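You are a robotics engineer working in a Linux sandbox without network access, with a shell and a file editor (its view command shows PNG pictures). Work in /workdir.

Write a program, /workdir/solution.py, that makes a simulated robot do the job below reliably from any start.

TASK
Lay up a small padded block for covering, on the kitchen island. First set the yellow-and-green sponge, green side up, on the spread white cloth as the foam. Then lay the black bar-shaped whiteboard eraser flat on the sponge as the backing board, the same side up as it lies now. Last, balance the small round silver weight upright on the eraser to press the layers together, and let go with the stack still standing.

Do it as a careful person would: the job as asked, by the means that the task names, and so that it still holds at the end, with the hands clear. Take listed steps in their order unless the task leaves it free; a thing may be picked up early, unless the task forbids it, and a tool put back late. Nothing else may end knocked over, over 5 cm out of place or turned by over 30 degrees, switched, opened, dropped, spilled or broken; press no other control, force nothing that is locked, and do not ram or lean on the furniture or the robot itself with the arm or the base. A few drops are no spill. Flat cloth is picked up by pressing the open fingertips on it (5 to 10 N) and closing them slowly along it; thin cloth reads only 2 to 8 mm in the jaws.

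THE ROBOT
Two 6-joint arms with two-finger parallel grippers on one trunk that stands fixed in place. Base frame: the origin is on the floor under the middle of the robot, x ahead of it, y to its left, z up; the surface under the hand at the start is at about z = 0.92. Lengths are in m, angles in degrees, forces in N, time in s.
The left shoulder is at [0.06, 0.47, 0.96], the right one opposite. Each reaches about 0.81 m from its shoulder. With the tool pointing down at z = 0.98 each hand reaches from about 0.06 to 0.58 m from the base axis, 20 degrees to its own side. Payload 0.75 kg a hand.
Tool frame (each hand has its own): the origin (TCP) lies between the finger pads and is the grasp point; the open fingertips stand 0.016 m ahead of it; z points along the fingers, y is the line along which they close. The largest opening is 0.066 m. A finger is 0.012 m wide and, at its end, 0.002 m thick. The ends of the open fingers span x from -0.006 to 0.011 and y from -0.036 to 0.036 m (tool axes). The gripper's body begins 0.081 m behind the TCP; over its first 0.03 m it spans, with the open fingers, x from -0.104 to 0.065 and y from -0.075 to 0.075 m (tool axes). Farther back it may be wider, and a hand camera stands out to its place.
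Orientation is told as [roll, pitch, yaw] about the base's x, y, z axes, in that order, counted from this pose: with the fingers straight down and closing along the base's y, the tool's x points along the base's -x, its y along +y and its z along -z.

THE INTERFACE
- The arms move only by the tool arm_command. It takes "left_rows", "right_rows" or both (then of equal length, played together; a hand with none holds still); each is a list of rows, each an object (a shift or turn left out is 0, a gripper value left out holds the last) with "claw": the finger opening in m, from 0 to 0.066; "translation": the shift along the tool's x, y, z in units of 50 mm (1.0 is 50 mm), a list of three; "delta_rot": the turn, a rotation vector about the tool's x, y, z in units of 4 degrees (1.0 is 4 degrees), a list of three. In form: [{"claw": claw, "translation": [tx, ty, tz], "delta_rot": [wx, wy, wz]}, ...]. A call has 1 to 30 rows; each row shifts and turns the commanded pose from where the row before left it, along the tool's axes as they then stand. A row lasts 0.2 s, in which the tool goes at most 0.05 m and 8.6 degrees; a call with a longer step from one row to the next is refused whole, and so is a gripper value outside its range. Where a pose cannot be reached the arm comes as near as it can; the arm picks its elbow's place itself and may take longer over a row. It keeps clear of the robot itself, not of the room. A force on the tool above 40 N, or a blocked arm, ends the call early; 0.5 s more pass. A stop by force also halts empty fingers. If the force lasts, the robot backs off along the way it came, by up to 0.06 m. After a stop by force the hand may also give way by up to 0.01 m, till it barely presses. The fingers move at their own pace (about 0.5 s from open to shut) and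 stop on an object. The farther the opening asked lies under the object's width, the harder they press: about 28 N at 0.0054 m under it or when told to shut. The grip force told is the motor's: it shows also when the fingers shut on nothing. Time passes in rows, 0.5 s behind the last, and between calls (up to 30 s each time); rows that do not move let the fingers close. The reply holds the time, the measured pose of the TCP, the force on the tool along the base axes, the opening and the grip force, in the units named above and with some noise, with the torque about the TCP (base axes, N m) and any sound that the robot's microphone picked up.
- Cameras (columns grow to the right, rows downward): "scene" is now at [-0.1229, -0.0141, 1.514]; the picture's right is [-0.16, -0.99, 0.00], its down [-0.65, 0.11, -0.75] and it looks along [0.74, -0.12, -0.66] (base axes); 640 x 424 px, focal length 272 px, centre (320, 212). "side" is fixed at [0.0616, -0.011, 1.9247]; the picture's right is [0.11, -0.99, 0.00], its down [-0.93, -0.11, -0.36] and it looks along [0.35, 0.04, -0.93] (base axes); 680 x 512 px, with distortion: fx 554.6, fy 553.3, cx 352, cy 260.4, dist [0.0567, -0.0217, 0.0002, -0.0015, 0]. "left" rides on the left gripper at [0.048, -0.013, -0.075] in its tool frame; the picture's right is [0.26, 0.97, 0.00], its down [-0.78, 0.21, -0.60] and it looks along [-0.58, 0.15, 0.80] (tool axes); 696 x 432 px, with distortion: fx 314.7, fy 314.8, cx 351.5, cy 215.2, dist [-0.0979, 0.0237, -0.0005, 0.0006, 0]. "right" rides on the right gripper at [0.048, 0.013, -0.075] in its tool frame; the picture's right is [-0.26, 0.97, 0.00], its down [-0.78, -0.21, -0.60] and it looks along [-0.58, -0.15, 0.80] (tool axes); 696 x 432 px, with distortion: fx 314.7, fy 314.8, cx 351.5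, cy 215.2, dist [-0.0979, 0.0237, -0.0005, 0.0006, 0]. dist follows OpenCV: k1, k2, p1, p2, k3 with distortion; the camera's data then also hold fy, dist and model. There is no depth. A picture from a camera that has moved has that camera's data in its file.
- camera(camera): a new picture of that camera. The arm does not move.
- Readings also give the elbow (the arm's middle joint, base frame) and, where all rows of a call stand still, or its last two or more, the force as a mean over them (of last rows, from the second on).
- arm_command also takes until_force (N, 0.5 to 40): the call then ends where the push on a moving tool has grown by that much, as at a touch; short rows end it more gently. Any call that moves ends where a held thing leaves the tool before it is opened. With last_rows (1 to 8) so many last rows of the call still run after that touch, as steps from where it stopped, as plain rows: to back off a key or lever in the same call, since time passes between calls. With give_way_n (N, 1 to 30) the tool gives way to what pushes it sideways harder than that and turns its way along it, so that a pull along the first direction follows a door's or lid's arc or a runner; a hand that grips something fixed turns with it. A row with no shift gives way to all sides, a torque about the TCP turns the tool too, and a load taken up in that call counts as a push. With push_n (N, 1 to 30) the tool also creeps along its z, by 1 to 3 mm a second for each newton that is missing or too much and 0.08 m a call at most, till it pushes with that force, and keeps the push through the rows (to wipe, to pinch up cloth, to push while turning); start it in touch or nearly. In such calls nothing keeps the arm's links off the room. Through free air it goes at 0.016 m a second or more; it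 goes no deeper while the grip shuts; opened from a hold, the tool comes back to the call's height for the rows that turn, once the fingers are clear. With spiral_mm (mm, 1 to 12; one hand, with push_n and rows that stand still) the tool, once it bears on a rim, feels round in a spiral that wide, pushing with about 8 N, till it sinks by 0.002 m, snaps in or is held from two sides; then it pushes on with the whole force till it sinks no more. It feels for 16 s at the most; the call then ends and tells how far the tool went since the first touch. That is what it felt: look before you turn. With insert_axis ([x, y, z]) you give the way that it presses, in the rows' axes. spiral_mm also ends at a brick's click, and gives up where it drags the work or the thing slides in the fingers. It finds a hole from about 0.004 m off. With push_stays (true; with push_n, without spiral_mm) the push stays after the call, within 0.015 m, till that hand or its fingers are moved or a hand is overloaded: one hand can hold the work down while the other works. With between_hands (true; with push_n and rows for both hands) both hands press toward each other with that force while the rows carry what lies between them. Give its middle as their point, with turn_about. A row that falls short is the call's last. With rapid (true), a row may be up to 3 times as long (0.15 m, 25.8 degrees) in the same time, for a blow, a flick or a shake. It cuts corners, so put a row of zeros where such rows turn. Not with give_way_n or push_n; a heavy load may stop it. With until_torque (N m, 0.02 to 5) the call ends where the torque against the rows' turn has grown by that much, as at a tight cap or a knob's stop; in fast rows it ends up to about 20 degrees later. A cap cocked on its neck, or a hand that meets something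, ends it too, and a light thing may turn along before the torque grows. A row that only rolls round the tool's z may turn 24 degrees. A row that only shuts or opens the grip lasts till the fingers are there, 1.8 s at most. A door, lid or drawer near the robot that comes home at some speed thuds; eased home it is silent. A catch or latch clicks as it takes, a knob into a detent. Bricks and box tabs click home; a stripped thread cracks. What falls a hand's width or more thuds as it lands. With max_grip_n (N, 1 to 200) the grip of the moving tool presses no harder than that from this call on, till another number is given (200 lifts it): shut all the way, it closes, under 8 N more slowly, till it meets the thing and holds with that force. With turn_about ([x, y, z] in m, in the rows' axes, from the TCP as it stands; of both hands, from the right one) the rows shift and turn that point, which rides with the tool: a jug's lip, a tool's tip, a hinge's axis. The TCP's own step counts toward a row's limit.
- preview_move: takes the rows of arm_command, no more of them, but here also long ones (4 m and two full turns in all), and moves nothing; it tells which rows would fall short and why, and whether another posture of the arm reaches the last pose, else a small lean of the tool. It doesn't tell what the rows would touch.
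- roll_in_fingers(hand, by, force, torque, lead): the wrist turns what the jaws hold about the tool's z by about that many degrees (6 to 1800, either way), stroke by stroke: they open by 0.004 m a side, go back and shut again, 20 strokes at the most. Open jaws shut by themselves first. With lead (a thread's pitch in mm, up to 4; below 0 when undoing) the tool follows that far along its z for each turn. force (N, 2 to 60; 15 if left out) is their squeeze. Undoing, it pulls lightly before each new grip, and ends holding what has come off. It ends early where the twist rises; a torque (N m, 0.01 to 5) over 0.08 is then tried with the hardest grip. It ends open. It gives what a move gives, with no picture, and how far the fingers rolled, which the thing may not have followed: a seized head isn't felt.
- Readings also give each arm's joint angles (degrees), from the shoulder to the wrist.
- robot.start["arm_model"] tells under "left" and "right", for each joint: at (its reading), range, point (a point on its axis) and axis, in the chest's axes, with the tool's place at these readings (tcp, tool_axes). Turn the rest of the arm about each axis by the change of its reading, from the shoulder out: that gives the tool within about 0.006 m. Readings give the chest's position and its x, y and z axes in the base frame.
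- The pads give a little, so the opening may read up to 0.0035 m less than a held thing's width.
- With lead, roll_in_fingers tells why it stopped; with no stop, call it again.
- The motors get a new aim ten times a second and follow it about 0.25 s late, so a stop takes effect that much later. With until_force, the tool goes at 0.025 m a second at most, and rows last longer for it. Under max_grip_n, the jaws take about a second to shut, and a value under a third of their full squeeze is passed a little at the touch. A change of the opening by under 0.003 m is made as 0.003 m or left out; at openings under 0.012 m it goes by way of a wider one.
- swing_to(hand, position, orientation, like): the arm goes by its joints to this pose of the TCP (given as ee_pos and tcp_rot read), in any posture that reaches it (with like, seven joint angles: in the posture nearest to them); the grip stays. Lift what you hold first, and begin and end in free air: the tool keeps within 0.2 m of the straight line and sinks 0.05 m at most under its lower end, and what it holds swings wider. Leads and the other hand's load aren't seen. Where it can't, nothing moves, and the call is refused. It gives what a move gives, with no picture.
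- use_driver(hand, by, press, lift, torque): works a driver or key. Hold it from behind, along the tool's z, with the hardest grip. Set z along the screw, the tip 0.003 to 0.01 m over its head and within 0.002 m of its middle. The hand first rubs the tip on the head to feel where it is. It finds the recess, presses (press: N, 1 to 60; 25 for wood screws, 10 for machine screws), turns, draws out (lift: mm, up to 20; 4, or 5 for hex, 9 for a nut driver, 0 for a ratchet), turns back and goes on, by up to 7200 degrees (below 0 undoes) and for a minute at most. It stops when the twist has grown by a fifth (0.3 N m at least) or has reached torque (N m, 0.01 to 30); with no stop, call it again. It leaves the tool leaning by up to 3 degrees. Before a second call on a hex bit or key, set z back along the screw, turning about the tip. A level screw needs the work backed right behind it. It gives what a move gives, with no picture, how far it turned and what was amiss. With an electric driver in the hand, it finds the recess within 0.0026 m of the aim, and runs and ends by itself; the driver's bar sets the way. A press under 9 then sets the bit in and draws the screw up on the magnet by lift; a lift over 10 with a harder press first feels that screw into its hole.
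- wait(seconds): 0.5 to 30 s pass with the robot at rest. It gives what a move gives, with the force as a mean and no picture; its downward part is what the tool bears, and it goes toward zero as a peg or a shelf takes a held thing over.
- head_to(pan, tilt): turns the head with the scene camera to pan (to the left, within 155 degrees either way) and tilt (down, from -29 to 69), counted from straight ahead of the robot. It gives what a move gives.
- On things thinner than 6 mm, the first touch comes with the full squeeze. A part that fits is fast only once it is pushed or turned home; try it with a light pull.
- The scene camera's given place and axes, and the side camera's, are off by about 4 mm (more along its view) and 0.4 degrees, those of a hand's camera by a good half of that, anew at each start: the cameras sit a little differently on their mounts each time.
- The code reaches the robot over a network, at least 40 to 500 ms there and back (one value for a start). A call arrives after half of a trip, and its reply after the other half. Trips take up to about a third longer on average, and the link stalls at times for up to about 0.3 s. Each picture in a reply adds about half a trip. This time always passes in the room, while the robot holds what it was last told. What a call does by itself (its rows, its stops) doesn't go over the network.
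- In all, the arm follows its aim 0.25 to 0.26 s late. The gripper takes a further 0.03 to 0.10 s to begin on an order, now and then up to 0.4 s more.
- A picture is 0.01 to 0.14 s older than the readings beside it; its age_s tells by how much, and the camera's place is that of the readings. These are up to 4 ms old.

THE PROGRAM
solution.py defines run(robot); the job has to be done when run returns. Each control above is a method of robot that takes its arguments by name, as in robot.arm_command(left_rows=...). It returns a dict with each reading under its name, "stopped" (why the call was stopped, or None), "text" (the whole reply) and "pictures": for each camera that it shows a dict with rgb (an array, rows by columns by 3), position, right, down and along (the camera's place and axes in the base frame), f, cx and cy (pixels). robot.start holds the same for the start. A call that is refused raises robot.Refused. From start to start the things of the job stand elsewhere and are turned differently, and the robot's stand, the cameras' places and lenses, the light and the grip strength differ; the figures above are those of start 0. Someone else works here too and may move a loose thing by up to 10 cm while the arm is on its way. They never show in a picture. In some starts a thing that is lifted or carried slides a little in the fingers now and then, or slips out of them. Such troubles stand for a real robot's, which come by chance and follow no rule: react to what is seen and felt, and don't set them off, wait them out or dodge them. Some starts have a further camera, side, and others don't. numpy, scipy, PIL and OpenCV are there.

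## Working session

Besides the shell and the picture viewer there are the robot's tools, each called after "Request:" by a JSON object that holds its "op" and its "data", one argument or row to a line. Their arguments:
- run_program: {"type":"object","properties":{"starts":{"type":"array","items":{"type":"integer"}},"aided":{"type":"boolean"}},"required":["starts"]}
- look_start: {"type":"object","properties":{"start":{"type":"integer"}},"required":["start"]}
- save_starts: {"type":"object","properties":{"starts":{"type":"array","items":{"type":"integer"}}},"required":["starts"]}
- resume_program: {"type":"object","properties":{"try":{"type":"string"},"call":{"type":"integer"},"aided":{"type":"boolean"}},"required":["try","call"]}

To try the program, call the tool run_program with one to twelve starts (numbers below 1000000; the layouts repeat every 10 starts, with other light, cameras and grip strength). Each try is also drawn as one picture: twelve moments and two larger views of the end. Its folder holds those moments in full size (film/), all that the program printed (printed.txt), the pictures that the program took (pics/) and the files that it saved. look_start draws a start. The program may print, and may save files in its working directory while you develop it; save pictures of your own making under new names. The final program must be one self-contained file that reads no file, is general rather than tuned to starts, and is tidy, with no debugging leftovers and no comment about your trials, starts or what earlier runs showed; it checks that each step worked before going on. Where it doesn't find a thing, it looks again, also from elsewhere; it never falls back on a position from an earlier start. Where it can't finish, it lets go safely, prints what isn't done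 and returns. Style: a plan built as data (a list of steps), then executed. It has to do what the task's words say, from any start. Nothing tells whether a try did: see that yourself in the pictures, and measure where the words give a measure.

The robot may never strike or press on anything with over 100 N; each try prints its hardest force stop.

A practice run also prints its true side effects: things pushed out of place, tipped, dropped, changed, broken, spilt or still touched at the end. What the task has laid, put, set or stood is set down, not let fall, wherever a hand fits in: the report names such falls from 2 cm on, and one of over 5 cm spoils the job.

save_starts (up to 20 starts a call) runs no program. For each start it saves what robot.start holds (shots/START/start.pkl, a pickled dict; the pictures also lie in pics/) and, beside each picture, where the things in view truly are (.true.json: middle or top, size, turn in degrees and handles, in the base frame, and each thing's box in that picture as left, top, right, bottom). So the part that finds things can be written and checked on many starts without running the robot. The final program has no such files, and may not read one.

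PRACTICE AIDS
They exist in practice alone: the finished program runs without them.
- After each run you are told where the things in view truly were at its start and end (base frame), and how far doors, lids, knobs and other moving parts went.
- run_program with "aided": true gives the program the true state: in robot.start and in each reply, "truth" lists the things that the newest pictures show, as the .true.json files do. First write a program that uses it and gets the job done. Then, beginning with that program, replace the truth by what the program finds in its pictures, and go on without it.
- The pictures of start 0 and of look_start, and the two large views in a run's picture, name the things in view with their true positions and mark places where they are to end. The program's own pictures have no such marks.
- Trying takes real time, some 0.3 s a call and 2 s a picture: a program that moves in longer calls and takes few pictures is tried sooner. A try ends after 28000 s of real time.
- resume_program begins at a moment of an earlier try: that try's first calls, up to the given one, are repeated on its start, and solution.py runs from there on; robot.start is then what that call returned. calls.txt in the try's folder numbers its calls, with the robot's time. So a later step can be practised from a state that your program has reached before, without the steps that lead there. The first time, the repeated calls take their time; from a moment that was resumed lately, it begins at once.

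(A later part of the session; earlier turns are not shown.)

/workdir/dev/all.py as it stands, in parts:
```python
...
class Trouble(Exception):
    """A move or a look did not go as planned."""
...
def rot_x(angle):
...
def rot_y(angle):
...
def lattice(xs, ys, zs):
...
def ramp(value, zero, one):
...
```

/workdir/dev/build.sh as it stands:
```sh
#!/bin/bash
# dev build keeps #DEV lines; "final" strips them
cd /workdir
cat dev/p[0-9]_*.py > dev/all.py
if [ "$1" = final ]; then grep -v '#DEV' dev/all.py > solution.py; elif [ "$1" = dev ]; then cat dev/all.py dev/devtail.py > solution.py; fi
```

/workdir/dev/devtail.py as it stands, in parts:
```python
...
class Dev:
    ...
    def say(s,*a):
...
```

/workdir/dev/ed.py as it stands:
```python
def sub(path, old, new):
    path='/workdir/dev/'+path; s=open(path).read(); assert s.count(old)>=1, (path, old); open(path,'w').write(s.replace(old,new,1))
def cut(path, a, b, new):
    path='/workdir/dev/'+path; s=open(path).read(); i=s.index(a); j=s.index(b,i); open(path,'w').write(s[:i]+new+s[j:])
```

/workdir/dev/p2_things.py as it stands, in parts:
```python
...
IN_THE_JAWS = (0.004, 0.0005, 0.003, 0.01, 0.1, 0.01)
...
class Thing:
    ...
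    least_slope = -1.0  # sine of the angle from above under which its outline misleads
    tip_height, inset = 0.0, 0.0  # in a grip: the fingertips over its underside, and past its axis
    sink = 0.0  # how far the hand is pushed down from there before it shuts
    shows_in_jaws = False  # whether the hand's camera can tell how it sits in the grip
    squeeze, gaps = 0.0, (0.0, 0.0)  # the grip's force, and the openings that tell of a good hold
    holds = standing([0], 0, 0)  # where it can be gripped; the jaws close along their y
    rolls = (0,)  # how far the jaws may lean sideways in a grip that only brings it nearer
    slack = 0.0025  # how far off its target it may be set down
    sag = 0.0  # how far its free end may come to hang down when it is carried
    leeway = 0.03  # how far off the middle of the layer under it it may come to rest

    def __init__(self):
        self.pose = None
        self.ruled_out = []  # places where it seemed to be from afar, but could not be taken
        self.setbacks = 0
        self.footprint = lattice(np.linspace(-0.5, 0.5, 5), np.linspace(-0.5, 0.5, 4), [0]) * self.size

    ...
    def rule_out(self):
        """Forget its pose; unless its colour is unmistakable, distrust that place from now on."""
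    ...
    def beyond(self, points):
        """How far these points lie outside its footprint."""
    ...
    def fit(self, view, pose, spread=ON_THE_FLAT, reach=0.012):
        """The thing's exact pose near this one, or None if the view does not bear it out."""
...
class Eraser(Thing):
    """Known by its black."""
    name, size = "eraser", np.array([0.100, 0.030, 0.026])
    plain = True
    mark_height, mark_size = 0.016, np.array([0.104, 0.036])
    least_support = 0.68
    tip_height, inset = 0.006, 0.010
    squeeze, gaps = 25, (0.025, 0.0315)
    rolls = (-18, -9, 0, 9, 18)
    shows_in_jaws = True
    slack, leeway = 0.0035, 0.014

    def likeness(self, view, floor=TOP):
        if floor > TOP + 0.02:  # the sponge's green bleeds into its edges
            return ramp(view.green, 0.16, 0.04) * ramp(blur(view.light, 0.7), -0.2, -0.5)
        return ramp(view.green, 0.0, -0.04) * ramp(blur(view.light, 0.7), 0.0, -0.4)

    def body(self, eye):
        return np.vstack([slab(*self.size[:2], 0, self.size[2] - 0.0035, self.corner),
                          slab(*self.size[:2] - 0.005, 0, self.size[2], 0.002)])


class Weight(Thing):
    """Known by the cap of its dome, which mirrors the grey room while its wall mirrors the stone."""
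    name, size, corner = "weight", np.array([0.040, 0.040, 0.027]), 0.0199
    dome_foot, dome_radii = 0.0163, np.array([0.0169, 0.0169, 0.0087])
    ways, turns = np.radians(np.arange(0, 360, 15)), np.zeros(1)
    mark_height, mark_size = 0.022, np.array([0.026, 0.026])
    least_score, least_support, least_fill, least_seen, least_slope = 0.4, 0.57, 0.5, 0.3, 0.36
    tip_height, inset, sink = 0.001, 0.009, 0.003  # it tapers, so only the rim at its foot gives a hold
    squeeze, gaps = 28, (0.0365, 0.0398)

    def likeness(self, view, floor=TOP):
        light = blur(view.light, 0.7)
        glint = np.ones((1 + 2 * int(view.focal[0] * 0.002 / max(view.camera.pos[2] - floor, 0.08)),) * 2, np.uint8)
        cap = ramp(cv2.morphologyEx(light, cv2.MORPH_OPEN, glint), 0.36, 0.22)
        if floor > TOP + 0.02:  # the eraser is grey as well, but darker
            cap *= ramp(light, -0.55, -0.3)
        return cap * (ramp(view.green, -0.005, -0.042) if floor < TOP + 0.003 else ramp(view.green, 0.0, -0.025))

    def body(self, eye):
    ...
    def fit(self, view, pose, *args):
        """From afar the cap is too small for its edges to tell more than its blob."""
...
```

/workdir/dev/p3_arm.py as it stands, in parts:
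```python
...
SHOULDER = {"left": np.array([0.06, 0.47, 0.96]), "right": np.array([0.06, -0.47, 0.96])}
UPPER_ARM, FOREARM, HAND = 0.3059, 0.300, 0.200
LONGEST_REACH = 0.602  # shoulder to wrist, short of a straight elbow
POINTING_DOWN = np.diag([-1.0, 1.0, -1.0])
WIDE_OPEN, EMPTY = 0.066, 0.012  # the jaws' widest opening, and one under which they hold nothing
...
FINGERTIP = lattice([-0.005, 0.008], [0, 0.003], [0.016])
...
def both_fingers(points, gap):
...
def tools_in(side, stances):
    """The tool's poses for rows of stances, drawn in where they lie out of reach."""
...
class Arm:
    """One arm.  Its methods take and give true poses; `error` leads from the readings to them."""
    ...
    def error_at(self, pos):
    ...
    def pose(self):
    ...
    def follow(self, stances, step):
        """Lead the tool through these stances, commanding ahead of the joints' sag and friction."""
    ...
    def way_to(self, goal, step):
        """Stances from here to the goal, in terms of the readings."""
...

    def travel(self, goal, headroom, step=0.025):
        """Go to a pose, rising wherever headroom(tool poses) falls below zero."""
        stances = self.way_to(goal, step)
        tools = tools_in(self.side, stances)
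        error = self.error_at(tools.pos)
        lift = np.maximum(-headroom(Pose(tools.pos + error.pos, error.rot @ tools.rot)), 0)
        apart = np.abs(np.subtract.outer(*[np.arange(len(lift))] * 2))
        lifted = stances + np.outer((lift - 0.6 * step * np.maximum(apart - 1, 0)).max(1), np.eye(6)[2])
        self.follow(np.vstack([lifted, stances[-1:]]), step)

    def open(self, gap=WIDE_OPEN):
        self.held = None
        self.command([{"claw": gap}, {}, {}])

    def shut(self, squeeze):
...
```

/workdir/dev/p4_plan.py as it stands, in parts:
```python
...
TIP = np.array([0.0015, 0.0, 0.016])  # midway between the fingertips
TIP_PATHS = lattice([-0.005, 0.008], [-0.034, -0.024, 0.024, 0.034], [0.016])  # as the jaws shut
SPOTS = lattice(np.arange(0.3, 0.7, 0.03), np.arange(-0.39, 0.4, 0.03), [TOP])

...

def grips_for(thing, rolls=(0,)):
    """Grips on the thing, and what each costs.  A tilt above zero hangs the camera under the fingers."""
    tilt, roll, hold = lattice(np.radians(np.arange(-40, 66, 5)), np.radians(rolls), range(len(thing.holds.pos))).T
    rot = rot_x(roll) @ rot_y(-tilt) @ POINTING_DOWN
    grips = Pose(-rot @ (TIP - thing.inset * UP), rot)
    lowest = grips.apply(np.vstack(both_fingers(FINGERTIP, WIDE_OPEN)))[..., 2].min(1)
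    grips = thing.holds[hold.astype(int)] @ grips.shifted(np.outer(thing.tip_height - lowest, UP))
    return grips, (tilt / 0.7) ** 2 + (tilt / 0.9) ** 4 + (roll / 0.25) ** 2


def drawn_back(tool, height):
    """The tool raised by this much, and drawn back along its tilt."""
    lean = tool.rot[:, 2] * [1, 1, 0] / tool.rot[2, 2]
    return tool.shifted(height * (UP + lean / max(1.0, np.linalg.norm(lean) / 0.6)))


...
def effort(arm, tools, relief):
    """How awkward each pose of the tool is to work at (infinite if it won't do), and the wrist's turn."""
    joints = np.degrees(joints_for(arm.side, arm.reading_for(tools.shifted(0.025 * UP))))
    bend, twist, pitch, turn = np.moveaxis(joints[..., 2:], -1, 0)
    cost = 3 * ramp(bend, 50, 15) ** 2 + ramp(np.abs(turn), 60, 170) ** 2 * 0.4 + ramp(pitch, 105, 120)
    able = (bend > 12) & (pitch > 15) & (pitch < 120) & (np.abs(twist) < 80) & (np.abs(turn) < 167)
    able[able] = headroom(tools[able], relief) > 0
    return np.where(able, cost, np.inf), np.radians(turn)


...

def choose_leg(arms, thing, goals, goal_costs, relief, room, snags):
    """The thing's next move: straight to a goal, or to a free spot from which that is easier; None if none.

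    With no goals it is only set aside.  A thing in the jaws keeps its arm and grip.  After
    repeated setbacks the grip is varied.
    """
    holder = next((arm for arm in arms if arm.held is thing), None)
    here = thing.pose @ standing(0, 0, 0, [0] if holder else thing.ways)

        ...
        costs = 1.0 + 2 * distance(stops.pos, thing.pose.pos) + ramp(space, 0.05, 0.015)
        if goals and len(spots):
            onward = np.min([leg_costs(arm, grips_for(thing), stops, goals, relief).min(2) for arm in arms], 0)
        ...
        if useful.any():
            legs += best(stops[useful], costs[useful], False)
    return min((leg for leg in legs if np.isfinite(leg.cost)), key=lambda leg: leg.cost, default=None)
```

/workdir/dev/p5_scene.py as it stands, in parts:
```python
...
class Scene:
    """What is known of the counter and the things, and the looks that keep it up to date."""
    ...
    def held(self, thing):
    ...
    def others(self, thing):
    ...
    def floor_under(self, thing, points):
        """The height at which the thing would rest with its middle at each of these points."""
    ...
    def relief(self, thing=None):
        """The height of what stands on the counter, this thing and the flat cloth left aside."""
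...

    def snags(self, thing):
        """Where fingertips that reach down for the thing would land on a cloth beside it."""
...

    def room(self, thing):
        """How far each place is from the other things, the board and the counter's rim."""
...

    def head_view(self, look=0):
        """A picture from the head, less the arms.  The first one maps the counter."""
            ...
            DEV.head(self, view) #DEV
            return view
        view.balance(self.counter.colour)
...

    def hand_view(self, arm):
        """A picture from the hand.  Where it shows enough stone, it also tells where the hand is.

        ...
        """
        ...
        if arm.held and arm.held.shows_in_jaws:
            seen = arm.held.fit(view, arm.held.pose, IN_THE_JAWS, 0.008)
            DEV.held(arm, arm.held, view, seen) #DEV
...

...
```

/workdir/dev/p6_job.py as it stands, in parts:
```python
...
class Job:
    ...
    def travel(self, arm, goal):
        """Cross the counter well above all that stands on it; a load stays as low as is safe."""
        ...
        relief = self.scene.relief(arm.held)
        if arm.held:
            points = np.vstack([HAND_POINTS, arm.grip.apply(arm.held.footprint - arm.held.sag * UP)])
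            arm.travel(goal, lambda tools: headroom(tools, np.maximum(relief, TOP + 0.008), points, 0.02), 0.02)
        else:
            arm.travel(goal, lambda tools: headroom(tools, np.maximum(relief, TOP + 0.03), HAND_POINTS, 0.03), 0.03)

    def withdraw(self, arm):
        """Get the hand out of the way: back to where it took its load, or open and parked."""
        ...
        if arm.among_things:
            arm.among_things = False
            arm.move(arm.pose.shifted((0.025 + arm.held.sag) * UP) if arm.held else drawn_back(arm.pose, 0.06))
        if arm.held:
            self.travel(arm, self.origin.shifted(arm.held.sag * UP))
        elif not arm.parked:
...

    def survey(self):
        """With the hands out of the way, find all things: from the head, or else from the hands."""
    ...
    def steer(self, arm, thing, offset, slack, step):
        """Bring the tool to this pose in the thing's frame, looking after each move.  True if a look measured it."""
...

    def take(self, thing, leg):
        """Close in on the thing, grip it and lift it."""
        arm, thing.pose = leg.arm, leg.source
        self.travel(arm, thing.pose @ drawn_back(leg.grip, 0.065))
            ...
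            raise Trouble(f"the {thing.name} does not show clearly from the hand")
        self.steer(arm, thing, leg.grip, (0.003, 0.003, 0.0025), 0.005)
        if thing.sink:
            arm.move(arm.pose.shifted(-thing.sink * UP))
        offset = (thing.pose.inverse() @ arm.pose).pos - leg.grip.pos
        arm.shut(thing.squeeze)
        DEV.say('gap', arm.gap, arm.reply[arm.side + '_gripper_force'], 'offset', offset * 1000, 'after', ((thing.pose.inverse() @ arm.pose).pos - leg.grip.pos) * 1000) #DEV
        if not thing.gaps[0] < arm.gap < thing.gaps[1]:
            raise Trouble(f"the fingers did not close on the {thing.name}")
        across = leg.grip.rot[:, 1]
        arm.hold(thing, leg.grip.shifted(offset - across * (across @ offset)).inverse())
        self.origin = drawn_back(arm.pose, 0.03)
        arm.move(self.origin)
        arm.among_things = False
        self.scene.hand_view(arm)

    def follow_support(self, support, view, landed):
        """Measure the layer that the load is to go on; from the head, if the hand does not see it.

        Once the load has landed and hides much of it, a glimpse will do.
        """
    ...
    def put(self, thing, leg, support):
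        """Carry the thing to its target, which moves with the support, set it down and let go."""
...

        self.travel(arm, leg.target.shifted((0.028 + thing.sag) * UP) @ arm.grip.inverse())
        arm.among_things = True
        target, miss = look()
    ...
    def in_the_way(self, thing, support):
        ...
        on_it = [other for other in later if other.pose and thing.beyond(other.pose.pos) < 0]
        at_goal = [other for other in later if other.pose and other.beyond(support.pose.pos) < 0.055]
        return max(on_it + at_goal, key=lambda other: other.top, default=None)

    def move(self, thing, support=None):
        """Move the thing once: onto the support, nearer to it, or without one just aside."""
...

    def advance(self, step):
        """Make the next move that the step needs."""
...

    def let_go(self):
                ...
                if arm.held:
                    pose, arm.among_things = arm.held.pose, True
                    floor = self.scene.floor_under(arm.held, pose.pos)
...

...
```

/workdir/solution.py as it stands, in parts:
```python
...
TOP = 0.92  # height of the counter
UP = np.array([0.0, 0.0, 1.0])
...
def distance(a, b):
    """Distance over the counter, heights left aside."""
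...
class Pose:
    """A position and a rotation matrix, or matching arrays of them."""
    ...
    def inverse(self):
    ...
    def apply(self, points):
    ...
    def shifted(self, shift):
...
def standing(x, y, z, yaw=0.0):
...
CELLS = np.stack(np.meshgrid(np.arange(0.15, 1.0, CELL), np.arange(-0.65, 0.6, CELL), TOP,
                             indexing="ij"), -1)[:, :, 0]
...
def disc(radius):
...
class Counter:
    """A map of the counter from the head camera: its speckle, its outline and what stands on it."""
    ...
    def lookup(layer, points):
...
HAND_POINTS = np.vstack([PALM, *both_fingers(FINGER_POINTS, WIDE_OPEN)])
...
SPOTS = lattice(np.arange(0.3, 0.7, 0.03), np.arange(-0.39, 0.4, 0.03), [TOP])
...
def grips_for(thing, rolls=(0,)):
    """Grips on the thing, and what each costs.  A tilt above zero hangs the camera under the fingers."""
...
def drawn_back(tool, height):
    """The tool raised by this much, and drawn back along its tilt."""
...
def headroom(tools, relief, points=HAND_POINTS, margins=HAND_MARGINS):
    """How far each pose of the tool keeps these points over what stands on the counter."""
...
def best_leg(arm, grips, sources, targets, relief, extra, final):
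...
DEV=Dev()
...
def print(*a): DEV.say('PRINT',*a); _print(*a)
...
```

```bash
cd /workdir/dev; mkdir -p old/v2; cp p?_*.py old/v2/; python - <<'E'
from ed import *
cut('p3_arm.py','    def travel(self, goal, headroom','    def open(','''    def travel(self, goal, headroom, step):
        """Go to a pose, rising wherever headroom(tool poses) falls below zero.  A load rises as late as it can."""
        direct = self.way_to(goal, step)
        stances, slope = direct.copy(), 0.6
        if self.held:
            stances[1:-1, 2], slope = direct[:, 2].min(), 1.5
        tools = tools_in(self.side, stances)
        error = self.error_at(tools.pos)
        heights = stances[:, 2] + np.maximum(-headroom(Pose(tools.pos + error.pos, error.rot @ tools.rot)), 0)
        apart = np.abs(np.subtract.outer(*[np.arange(len(heights))] * 2))
        stances[:, 2] = (heights - slope * step * np.maximum(apart - 1, 0)).max(1)
        self.follow(np.vstack([stances, direct[-1:]]), step)

''')
sub('p2_things.py',"    sag = 0.0  #","    clearance = 0.024  # how high over the counter it is carried\n    sag = 0.0  #")
sub('p2_things.py',"    squeeze, gaps = 28, (0.0365, 0.0398)\n","    squeeze, gaps = 28, (0.0365, 0.0398)\n    clearance = 0.011  # from any higher it may tumble if it slips\n")
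cut('p6_job.py','        if arm.held:\n            points = np.vstack','        else:\n            arm.travel(goal','''        if arm.held:
            floor = np.where(relief > TOP, relief + 0.02, TOP + arm.held.clearance + 0.008 * self.scene.cloth_cover())
            points = np.vstack([HAND_POINTS, arm.grip.apply(arm.held.footprint - arm.held.sag * UP)])
            arm.travel(goal, lambda tools: headroom(tools, floor, points, 0.0), 0.02)
''')
cut('p5_scene.py','    def snags(','    def room(','''    def cloth_cover(self, margin=0.015):
        """The cells on or next to a cloth."""
        covers = [thing.cover for thing in self.others(None) if thing.flat]
        return ndimage.binary_dilation(np.any(covers + [np.zeros(CELLS.shape[:2])], 0), disc(margin))

    def snags(self, thing):
        """Where fingertips that reach down for the thing would land on a cloth beside it."""
        return self.cloth_cover(0.005) & (thing.pose.pos[2] < TOP + 0.003)

''')
sub('p6_job.py','self.origin = drawn_back(arm.pose, 0.03)','self.origin = drawn_back(arm.pose, thing.clearance + 0.003)')
sub('p6_job.py','''        self.travel(arm, leg.target.shifted((0.028 + thing.sag) * UP) @ arm.grip.inverse())
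''','''        hover = (0.026 if support else thing.clearance) + thing.sag
        self.travel(arm, leg.target.shifted(hover * UP) @ arm.grip.inverse())
''')
E
cat > exp_carry.py <<'E'

def _run(robot):
    job=Job(robot); job.survey(); sc=job.scene; w=job.things['weight']; arm=job.arms[0]; T=lambda: DEV.truth['napkin weight']
    job.withdraw(arm); sc.head_view()
    off=np.append(job.things['cloth'].pose.pos[:2]-DEV.truth['dish cloth']['centre'][:2],0); res=[]; n=0
    room=sc.room(w); ok=SPOTS[(Counter.lookup(room,SPOTS)>0.05)&(distance(SPOTS,SHOULDER['left'])<0.66)&(distance(SPOTS,SHOULDER['left'])>0.42)]
    rng=np.random.default_rng(3); hv=Scene.hand_view; mv=Arm.move
    def move(self,goal,step=0.008):
        if self.held and goal is job.origin: return
        mv(self,goal,step)
    Arm.move=move
    for k in range(CYCLES):
        p=np.array(T()['centre'])+off
        if T()['tilt']>20 or p[2]<0.9: break
        w.pose=standing(p[0],p[1],sc.floor_under(w,p)); w.setbacks=0
        far=ok[np.argsort(-distance(ok,p))[:6]]; q=far[rng.integers(len(far))]
        g,c=grips_for(w); tilt=np.degrees(np.arcsin(-g.rot[:,0,2])); c=np.abs(np.abs(tilt)-rng.choice([30,45]))*0.1
        leg=best_leg(arm,(g,c),w.pose@standing(0,0,0,w.ways),standing(q[0],q[1],TOP,w.ways),sc.relief(w),0,False)
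        if not np.isfinite(leg.cost): res.append('x'); break
        try:
            job.take(w,leg); g0=arm.gap; a=arm.pose.pos
            try: job.put(w,leg,None); n+=1; note=None
            except Trouble as e: note=f'slip@{distance(arm.pose.pos,a)*1000:.0f}'
            gaps=[e['gap'] for e in DEV.log[-5:] if e.get('held')]
            if note is None and min(gaps)<g0-0.001: note=f'gap{min(gaps)*1000:.0f}'
        except Trouble as e: note='T:'+str(e)[4:30]
        if note:
            job.withdraw(arm); sc.head_view(); res.append(f"{note}>{T()['tilt']}")
    print(n,'carries',res)
CYCLES=14
E
./build.sh dev; cat exp_carry.py >> ../solution.py
```

```text
(no output)
```

Request:
{"op": "run_program", "data": {
  "starts": [122,112,114,106],
  "aided": true
}}

```text
start 122: the program ran to its end; ended at 401 s after 248 calls; force stops 0; side effects: none; picture: runs/044_start122/film.png
truly, at the start (base frame, m): sponge middle [0.692, -0.238, 0.936]; dish cloth middle [0.523, -0.082, 0.923], its own corners [[0.41, 0.007, 0.924], [0.431, -0.189, 0.923], [0.629, -0.168, 0.923], [0.607, 0.028, 0.923]], 100% lying open; whiteboard eraser middle [0.41, -0.315, 0.933], turned -113.0 degrees; napkin weight middle [0.685, 0.109, 0.933], turned -160.0 degrees; squeezed lime wedge middle [0.647, -0.52, 0.952], turned -90.0 degrees
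truly, at the end (base frame, m): sponge middle [0.692, -0.238, 0.936]; dish cloth middle [0.523, -0.082, 0.923], its own corners [[0.41, 0.007, 0.924], [0.431, -0.189, 0.923], [0.629, -0.168, 0.923], [0.607, 0.028, 0.923]], 100% lying open; whiteboard eraser middle [0.41, -0.315, 0.933], turned -113.0 degrees; napkin weight middle [0.482, 0.085, 0.933], turned -150.0 degrees; butcher block board middle [0.607, -0.645, 0.932], turned -90.0 degrees; squeezed lime wedge middle [0.647, -0.64, 0.952], turned 10.0 degrees; squeezed lime wedge middle [0.647, -0.52, 0.952], turned -90.0 degrees; squeezed lime wedge middle [0.677, -0.58, 0.952], turned -40.0 degrees
14 carries []

start 112: the program ran to its end; ended at 477 s after 238 calls; force stops 0; side effects: none; picture: runs/044_start112/film.png
truly, at the start (base frame, m): sponge middle [0.692, -0.238, 0.936]; dish cloth middle [0.523, -0.082, 0.923], its own corners [[0.41, 0.007, 0.924], [0.431, -0.189, 0.923], [0.629, -0.168, 0.923], [0.607, 0.028, 0.923]], 100% lying open; whiteboard eraser middle [0.41, -0.315, 0.933], turned -113.0 degrees; napkin weight middle [0.685, 0.109, 0.933], turned -160.0 degrees
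truly, at the end (base frame, m): sponge middle [0.692, -0.238, 0.936]; dish cloth middle [0.517, -0.092, 0.923], its own corners [[0.393, -0.023, 0.925], [0.443, -0.211, 0.923], [0.635, -0.16, 0.923], [0.581, 0.029, 0.923]], 100% lying open; whiteboard eraser middle [0.41, -0.315, 0.933], turned -113.0 degrees; napkin weight middle [0.305, 0.052, 0.933], turned 132.0 degrees; butcher block board middle [0.607, -0.645, 0.932], turned -90.0 degrees; squeezed lime wedge middle [0.647, -0.64, 0.952], turned 10.0 degrees; squeezed lime wedge middle [0.647, -0.52, 0.952], turned -90.0 degrees; squeezed lime wedge middle [0.677, -0.58, 0.952], turned -40.0 degrees
11 carries ['slip@227>0', 'slip@125>8', 'slip@103>0']

start 114: the program ran to its end; ended at 24 s after 9 calls; force stops 0; side effects: none; picture: runs/044_start114/film.png
truly, at the start (base frame, m): sponge middle [0.645, -0.267, 0.936]; dish cloth middle [0.523, -0.082, 0.923], its own corners [[0.41, 0.007, 0.924], [0.431, -0.189, 0.923], [0.629, -0.168, 0.923], [0.607, 0.028, 0.923]], 100% lying open; whiteboard eraser middle [0.514, -0.249, 0.933], turned 118.0 degrees; napkin weight middle [0.669, 0.148, 0.933], turned 73.0 degrees; butcher block board middle [0.593, -0.645, 0.932], turned -90.0 degrees
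truly, at the end (base frame, m): sponge middle [0.645, -0.267, 0.936]; dish cloth middle [0.523, -0.082, 0.923], its own corners [[0.41, 0.007, 0.924], [0.431, -0.189, 0.923], [0.629, -0.168, 0.923], [0.607, 0.028, 0.923]], 100% lying open; whiteboard eraser middle [0.514, -0.249, 0.933], turned 118.0 degrees; napkin weight middle [0.728, 0.072, 0.933], turned 71.0 degrees; butcher block board middle [0.593, -0.645, 0.932], turned -90.0 degrees; squeezed lime wedge middle [0.633, -0.64, 0.952], turned 10.0 degrees; squeezed lime wedge middle [0.633, -0.52, 0.952], turned -90.0 degrees; squeezed lime wedge middle [0.663, -0.58, 0.952], turned -40.0 degrees
0 carries ['T:weight is not where it was>0', 'x']

start 106: the program ran to its end; ended at 461 s after 252 calls; force stops 0; side effects: none; picture: runs/044_start106/film.png
truly, at the start (base frame, m): sponge middle [0.604, -0.29, 0.936]; dish cloth middle [0.523, -0.082, 0.923], its own corners [[0.41, 0.007, 0.924], [0.431, -0.189, 0.923], [0.629, -0.168, 0.923], [0.607, 0.028, 0.923]], 100% lying open; whiteboard eraser middle [0.303, -0.203, 0.933], turned 148.0 degrees; napkin weight middle [0.621, 0.067, 0.933], turned 21.0 degrees; squeezed lime wedge middle [0.551, -0.52, 0.952], turned -90.0 degrees; squeezed lime wedge middle [0.581, -0.58, 0.952], turned -40.0 degrees; butcher block board middle [0.511, -0.645, 0.932], turned -90.0 degrees; squeezed lime wedge middle [0.551, -0.64, 0.952], turned 10.0 degrees
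truly, at the end (base frame, m): sponge middle [0.604, -0.29, 0.936]; dish cloth middle [0.523, -0.082, 0.923], its own corners [[0.41, 0.007, 0.924], [0.431, -0.189, 0.923], [0.629, -0.168, 0.923], [0.607, 0.028, 0.923]], 100% lying open; whiteboard eraser middle [0.303, -0.203, 0.933], turned 148.0 degrees; napkin weight middle [0.479, 0.091, 0.933], turned 21.0 degrees; butcher block board middle [0.511, -0.645, 0.932], turned -90.0 degrees; squeezed lime wedge middle [0.551, -0.64, 0.952], turned 10.0 degrees; squeezed lime wedge middle [0.551, -0.52, 0.952], turned -90.0 degrees; squeezed lime wedge middle [0.581, -0.58, 0.952], turned -40.0 degrees
14 carries ['gap38>0']
```

```bash
cd /workdir/dev; python - <<'E'
from ed import *
sub('p3_arm.py','LONGEST_REACH = 0.602','LONGEST_REACH = 0.6045')
sub('p2_things.py','squeeze, gaps = 25, (0.025, 0.0315)','squeeze, gaps = 25, (0.027, 0.0315)')
sub('p4_plan.py','SPOTS = lattice(np.arange(0.3, 0.7, 0.03)','SPOTS = lattice(np.arange(0.3, 0.73, 0.03)')
cut('p4_plan.py','def grips_for(','def drawn_back(','''def grips_for(thing, rolls=(0,), shallow=False):
    """Grips on the thing, and what each costs.  A tilt above zero hangs the camera under the fingers.

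    A shallow grip takes only its top; it cannot lift, but lets the hand lie flatter and reach farther.
    """
    tip_height, inset = (thing.size[2] - 0.01, thing.inset / 3) if shallow else (thing.tip_height, thing.inset)
    tilt, roll, hold = lattice(np.radians(np.arange(-40, 66, 5)), np.radians(rolls), range(len(thing.holds.pos))).T
    rot = rot_x(roll) @ rot_y(-tilt) @ POINTING_DOWN
    grips = Pose(-rot @ (TIP - inset * UP), rot)
    lowest = grips.apply(np.vstack(both_fingers(FINGERTIP, WIDE_OPEN)))[..., 2].min(1)
    grips = thing.holds[hold.astype(int)] @ grips.shifted(np.outer(tip_height - lowest, UP))
    return grips, (tilt / 0.7) ** 2 + (tilt / 0.9) ** 4 + (roll / 0.25) ** 2


''')
sub('p4_plan.py','''    cost = 3 * ramp(bend, 50, 15) ** 2 + ramp(np.abs(turn), 60, 170) ** 2 * 0.4 + ramp(pitch, 105, 120)
    able = (bend > 12) &''','''    cost = (3 * ramp(bend, 50, 15) ** 2 + 9 * ramp(bend, 18, 0)
            + 0.4 * ramp(np.abs(turn), 60, 170) ** 2 + ramp(pitch, 105, 120))
    able = (bend > 1) &''')
sub('p4_plan.py','''    return min((leg for leg in legs if np.isfinite(leg.cost)), key=lambda leg: leg.cost, default=None)
''','''    return cheapest(legs)


def choose_drag(arms, thing, relief, room):
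    """A short slide over the counter in a shallow grip, to where the arm works at more ease; None if none."""
    here = thing.pose @ standing(0, 0, 0, thing.ways)
    spots = SPOTS[np.abs(distance(SPOTS, thing.pose.pos) - 0.065) < 0.02]
    ways = np.linspace(thing.pose.pos, spots, 4)[1:]
    spots = spots[Counter.lookup(room, ways[:, :, None] + (here[0].apply(thing.footprint) - here.pos[0])).min((0, 2)) > 0]
    if not len(spots):
        return None
    stops = standing(*np.repeat(spots, len(here.pos), 0).T, np.tile(here.yaw, len(spots)))
    return cheapest([best_leg(arm, grips_for(thing, thing.rolls, True), here, stops, relief, 0, False) for arm in arms])
''')
sub('p4_plan.py','def choose_leg(','''def cheapest(legs):
    return min((leg for leg in legs if np.isfinite(leg.cost)), key=lambda leg: leg.cost, default=None)


def choose_leg(''')
cut('p5_scene.py','            seen = arm.held.fit(view, arm.held.pose, IN_THE_JAWS','        return view','''            fits = (arm.held.fit(view, arm.held.pose.shifted(-slid * UP), IN_THE_JAWS, 0.008)
                    for slid in (0, 0.005, 0.01, 0.015, 0.02))
            seen = next(filter(None, fits), None)
            DEV.held(arm, arm.held, view, seen) #DEV
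            arm.hold(arm.held, arm.pose.inverse() @ (seen or arm.held.pose))
''')
sub('p6_job.py','''    def take(self, thing, leg):
        """Close in on the thing, grip it and lift it."""
''','''    def close_in(self, thing, leg):
        """Bring the open jaws round the thing."""
''')
sub('p6_job.py','''        self.steer(arm, thing, leg.grip, (0.003, 0.003, 0.0025), 0.005)
        if thing.sink:''','''        self.steer(arm, thing, leg.grip, (0.003, 0.003, 0.0025), 0.005)

    def drag(self, thing, leg):
        """Pinch the thing lightly and draw it over the counter."""
        arm = leg.arm
        self.close_in(thing, leg)
        arm.shut(min(thing.squeeze, 10))
        DEV.say('gap', arm.gap, 'drag') #DEV
        if arm.gap < EMPTY:
            raise Trouble(f"the fingers did not close on the {thing.name}")
        arm.move(leg.target @ leg.grip, 0.005)
        DEV.say('gap', arm.gap, 'dragged') #DEV
        thing.pose, thing.setbacks = leg.target, 0

    def take(self, thing, leg):
        """Grip the thing and lift it."""
        arm = leg.arm
        self.close_in(thing, leg)
        if thing.sink:''')
sub('p6_job.py','''        arm.among_things = False
        self.scene.hand_view(arm)

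''','''        lifted = thing.pose
        self.scene.hand_view(arm)
        if thing.pose.pos[2] < lifted.pos[2] - 0.007:
            self.set_down(arm)
            raise Trouble(f"the {thing.name} has slid in the fingers")
        arm.among_things = False

    def set_down(self, arm):
        """Lower the load onto what is under it, and let go."""
        thing, arm.among_things = arm.held, True
        place = standing(*thing.pose.pos[:2], self.scene.floor_under(thing, thing.pose.pos), thing.pose.yaw)
        arm.move(place @ arm.grip.inverse(), 0.003)
        arm.open()
        thing.pose = place

''')
cut('p6_job.py','''                    pose, arm.among_things = arm.held.pose, True''','''            if arm.held:
                arm.open()''','''                    self.set_down(arm)
''')
sub('p6_job.py','other.beyond(support.pose.pos) < 0.055]','other.beyond(support.pose.pos) < 0.09]')
cut('p6_job.py','    def move(self, thing, support=None):','    def advance(','''    def crowding(self, thing):
        """The uppermost other layer that leaves the fingers no room beside the thing."""
        rim = thing.pose.apply(thing.footprint)
        near = [other for other in self.scene.others(thing)
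                if other.top > thing.pose.pos[2] + 0.009 and other.beyond(rim).min() < 0.045]
        return max(near, key=lambda other: other.top, default=None)

    def move(self, thing, support=None, may_clear=True):
        """Move the thing once: onto the support, nearer to it, or without one just aside.

        If it is at the very end of the arms' reach it is dragged; if it is hemmed in, its neighbour moves instead.
        """
        scene, loose = self.scene, not self.scene.held(thing)
        goals, costs = self.goals(thing, support) if support else (None, None)
        relief, room = scene.relief(thing), scene.room(thing)
        leg = choose_leg(self.arms, thing, goals, costs, relief, room, scene.snags(thing))
        thing.setbacks += 1  # unless the move gets to its end
        far = min(distance(shoulder, thing.pose.pos) for shoulder in SHOULDER.values()) > 0.7
        slide = loose and far and (leg is None or leg.cost > 5.5) and choose_drag(self.arms, thing, relief, room)
        DEV.say('LEG?', leg and round(leg.cost, 2)) if slide else None #DEV
        DEV.leg(thing, slide or leg) if slide or leg else None #DEV
        if slide:
            self.drag(thing, slide)
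        elif leg:
            if loose:
                self.take(thing, leg)
            self.put(thing, leg, support if leg.final and not support.flat else None)
        elif loose and may_clear and self.crowding(thing):
            self.move(self.crowding(thing), may_clear=False)
        else:
            if loose:
                thing.rule_out()
            raise Trouble(f"neither arm can bring the {thing.name} to its place")

''')
E
grep -n "set_down" -B6 -A4 p6_job.py | tail -16; awk 'length>120 && !/#DEV/' p?_*.py; ./build.sh dev
```

```text
152-        """Lower the load onto what is under it, and let go."""
153-        thing, arm.among_things = arm.held, True
154-        place = standing(*thing.pose.pos[:2], self.scene.floor_under(thing, thing.pose.pos), thing.pose.yaw)
155-        arm.move(place @ arm.grip.inverse(), 0.003)
--
281-    def let_go(self):
282-        """Set what a hand still holds back where it was taken from, and park both hands."""
283-        for arm in self.arms:
284-            with contextlib.suppress(Trouble):
285-                self.withdraw(arm)
286-                if arm.held:
287:                    self.set_down(arm)
288-            if arm.held:
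289-                arm.open()
290-            self.withdraw(arm)
291-
    spots = spots[Counter.lookup(room, ways[:, :, None] + (here[0].apply(thing.footprint) - here.pos[0])).min((0, 2)) > 0]
```

```bash
cd /workdir; ls dev; wc -l dev/p[0-9]_*.py; awk 'length>120{print FILENAME": "FNR}' dev/p[0-9]_*.py
```

```text
all.py
base.py
build.sh
cmp.py
collect.py
core.py
devtail.py
drop_hook.py
ed.py
exp1.py
exp2.py
exp3.py
exp4head.py
exp5.py
exp6.py
exp7.py
exp_carry.py
exp_drop.py
exp_grip.py
exp_lift.py
exp_map.py
exphead.py
gm.py
good_v1.py
mont.py
off_hook.py
old
p0_head.py
p1_vision.py
p2_things.py
p3_arm.py
p4_plan.py
p5_scene.py
p6_job.py
rel.py
sg.py
sh.py
show.py
sl.py
sum.sh
t1.py
t10.py
t11.py
t2.py
t3.py
t4.py
t5.py
t6.py
t7.py
t8.py
t9.py
tc.py
tc2.py
tcov.py
tel.py
tip3.py
tip4.py
tip5.py
tipped.pkl
tipped.py
tipped2.py
tp.py
ts.py
tw.py
tw2.py
tw3.py
tw4.py
tw5.py
vis.py
wdata.pkl
wg.py
z1.py
z2.py
z3.py
   95 dev/p0_head.py
  251 dev/p1_vision.py
  268 dev/p2_things.py
  218 dev/p3_arm.py
  121 dev/p4_plan.py
  169 dev/p5_scene.py
  312 dev/p6_job.py
 1434 total
dev/p4_plan.py: 116
dev/p6_job.py: 137
```

```bash
cd /workdir; cat dev/p4_plan.py
```

```text
# ------------------------------------------------------------------ choosing arm, grip and way

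FINGER_POINTS = np.vstack([FINGERTIP, KNUCKLE, *np.linspace(FINGERTIP[[0, 1, 3]], BLADE[[5, 6, 4]], 5)[1:]])
HAND_POINTS = np.vstack([PALM, *both_fingers(FINGER_POINTS, WIDE_OPEN)])
HAND_MARGINS = np.where(np.arange(len(HAND_POINTS)) < len(PALM), 0.006, -0.002)
TIP = np.array([0.0015, 0.0, 0.016])  # midway between the fingertips
TIP_PATHS = lattice([-0.005, 0.008], [-0.034, -0.024, 0.024, 0.034], [0.016])  # as the jaws shut
SPOTS = lattice(np.arange(0.3, 0.73, 0.03), np.arange(-0.39, 0.4, 0.03), [TOP])


@dataclass
class Leg:
    """One move of a thing by one arm; grip is the tool's pose in the thing's frame."""
    cost: float
    arm: Arm
    grip: Pose
    source: Pose
    target: Pose
    final: bool


def grips_for(thing, rolls=(0,), shallow=False):
    """Grips on the thing, and what each costs.  A tilt above zero hangs the camera under the fingers.

    A shallow grip takes only its top; it cannot lift, but lets the hand lie flatter and reach farther.
    """
    tip_height, inset = (thing.size[2] - 0.01, thing.inset / 3) if shallow else (thing.tip_height, thing.inset)
    tilt, roll, hold = lattice(np.radians(np.arange(-40, 66, 5)), np.radians(rolls), range(len(thing.holds.pos))).T
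    rot = rot_x(roll) @ rot_y(-tilt) @ POINTING_DOWN
    grips = Pose(-rot @ (TIP - inset * UP), rot)
    lowest = grips.apply(np.vstack(both_fingers(FINGERTIP, WIDE_OPEN)))[..., 2].min(1)
    grips = thing.holds[hold.astype(int)] @ grips.shifted(np.outer(tip_height - lowest, UP))
    return grips, (tilt / 0.7) ** 2 + (tilt / 0.9) ** 4 + (roll / 0.25) ** 2


def drawn_back(tool, height):
    """The tool raised by this much, and drawn back along its tilt."""
    lean = tool.rot[:, 2] * [1, 1, 0] / tool.rot[2, 2]
    return tool.shifted(height * (UP + lean / max(1.0, np.linalg.norm(lean) / 0.6)))


def headroom(tools, relief, points=HAND_POINTS, margins=HAND_MARGINS):
    """How far each pose of the tool keeps these points over what stands on the counter."""
    places = tools.apply(points)
    return (places[..., 2] - Counter.lookup(relief, places) - margins).min(-1)


def effort(arm, tools, relief):
    """How awkward each pose of the tool is to work at (infinite if it won't do), and the wrist's turn."""
    joints = np.degrees(joints_for(arm.side, arm.reading_for(tools.shifted(0.025 * UP))))
    bend, twist, pitch, turn = np.moveaxis(joints[..., 2:], -1, 0)
    cost = (3 * ramp(bend, 50, 15) ** 2 + 9 * ramp(bend, 18, 0)
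            + 0.4 * ramp(np.abs(turn), 60, 170) ** 2 + ramp(pitch, 105, 120))
    able = (bend > 1) & (pitch > 15) & (pitch < 120) & (np.abs(twist) < 80) & (np.abs(turn) < 167)
    able[able] = headroom(tools[able], relief) > 0
    return np.where(able, cost, np.inf), np.radians(turn)


def leg_costs(arm, grips, sources, targets, relief):
    """The cost of a move from each source to each target with each grip."""
    poses, costs = grips
    take, turn_from = effort(arm, sources[:, None] @ poses, relief)
    put, turn_to = effort(arm, targets[:, None] @ poses, relief)
    return take[:, None] + put + costs + 0.12 * (turn_from[:, None] - turn_to) ** 2


def best_leg(arm, grips, sources, targets, relief, extra, final):
    costs = leg_costs(arm, grips, sources, targets, relief) + extra
    source, target, grip = np.unravel_index(costs.argmin(), costs.shape)
    return Leg(costs.min(), arm, grips[0][grip], sources[source], targets[target], final)


def cheapest(legs):
    return min((leg for leg in legs if np.isfinite(leg.cost)), key=lambda leg: leg.cost, default=None)


def choose_leg(arms, thing, goals, goal_costs, relief, room, snags):
    """The thing's next move: straight to a goal, or to a free spot from which that is easier; None if none.

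    With no goals it is only set aside.  A thing in the jaws keeps its arm and grip.  After
    repeated setbacks the grip is varied.
    """
    holder = next((arm for arm in arms if arm.held is thing), None)
    here = thing.pose @ standing(0, 0, 0, [0] if holder else thing.ways)

    def best(targets, costs, final):
        grips = (holder.grip.inverse()[None], 0) if holder else grips_for(thing, (0,) if final else thing.rolls)
        whims = np.random.default_rng(thing.setbacks).random((len(here.pos), 1, len(grips[0].pos)))
        costs = costs[:, None] + whims * np.clip(2 * thing.setbacks - 2, 0, 6)
        if not holder:
            costs = costs + 4 * Counter.lookup(snags, (here[:, None] @ grips[0]).apply(TIP_PATHS)).mean(-1)[:, None]
        return [best_leg(arm, grips, here, targets, relief, costs, final) for arm in ([holder] if holder else arms)]

    legs = best(goals, goal_costs, True) if goals else []
    if all(leg.cost > (4.0 if holder else 1.5) for leg in legs):
        spots = SPOTS[(distance(SPOTS, thing.pose.pos) < 0.33) & (Counter.lookup(room, SPOTS) > 0.03)]
        yaws = np.radians(np.arange(0, 360, 20))
        stops = standing(*np.repeat(spots, len(yaws), 0).T, np.tile(yaws, len(spots)))
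        space = Counter.lookup(room, stops.apply(thing.footprint)).min(1)
        costs = 1.0 + 2 * distance(stops.pos, thing.pose.pos) + ramp(space, 0.05, 0.015)
        if goals and len(spots):
            onward = np.min([leg_costs(arm, grips_for(thing), stops, goals, relief).min(2) for arm in arms], 0)
            alike = (onward + goal_costs).min(1).reshape(len(spots), -1, len(yaws) // 2 if len(thing.turns) > 1 else 1)
            costs += np.broadcast_to(alike.min(1, keepdims=True), alike.shape).ravel()
        useful = np.isfinite(costs) & (space > 0.015)
        if useful.any():
            legs += best(stops[useful], costs[useful], False)
    return cheapest(legs)


def choose_drag(arms, thing, relief, room):
    """A short slide over the counter in a shallow grip, to where the arm works at more ease; None if none."""
    here = thing.pose @ standing(0, 0, 0, thing.ways)
    spots = SPOTS[np.abs(distance(SPOTS, thing.pose.pos) - 0.065) < 0.02]
    ways = np.linspace(thing.pose.pos, spots, 4)[1:]
    spots = spots[Counter.lookup(room, ways[:, :, None] + (here[0].apply(thing.footprint) - here.pos[0])).min((0, 2)) > 0]
    if not len(spots):
        return None
    stops = standing(*np.repeat(spots, len(here.pos), 0).T, np.tile(here.yaw, len(spots)))
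    return cheapest([best_leg(arm, grips_for(thing, thing.rolls, True), here, stops, relief, 0, False) for arm in arms])
```

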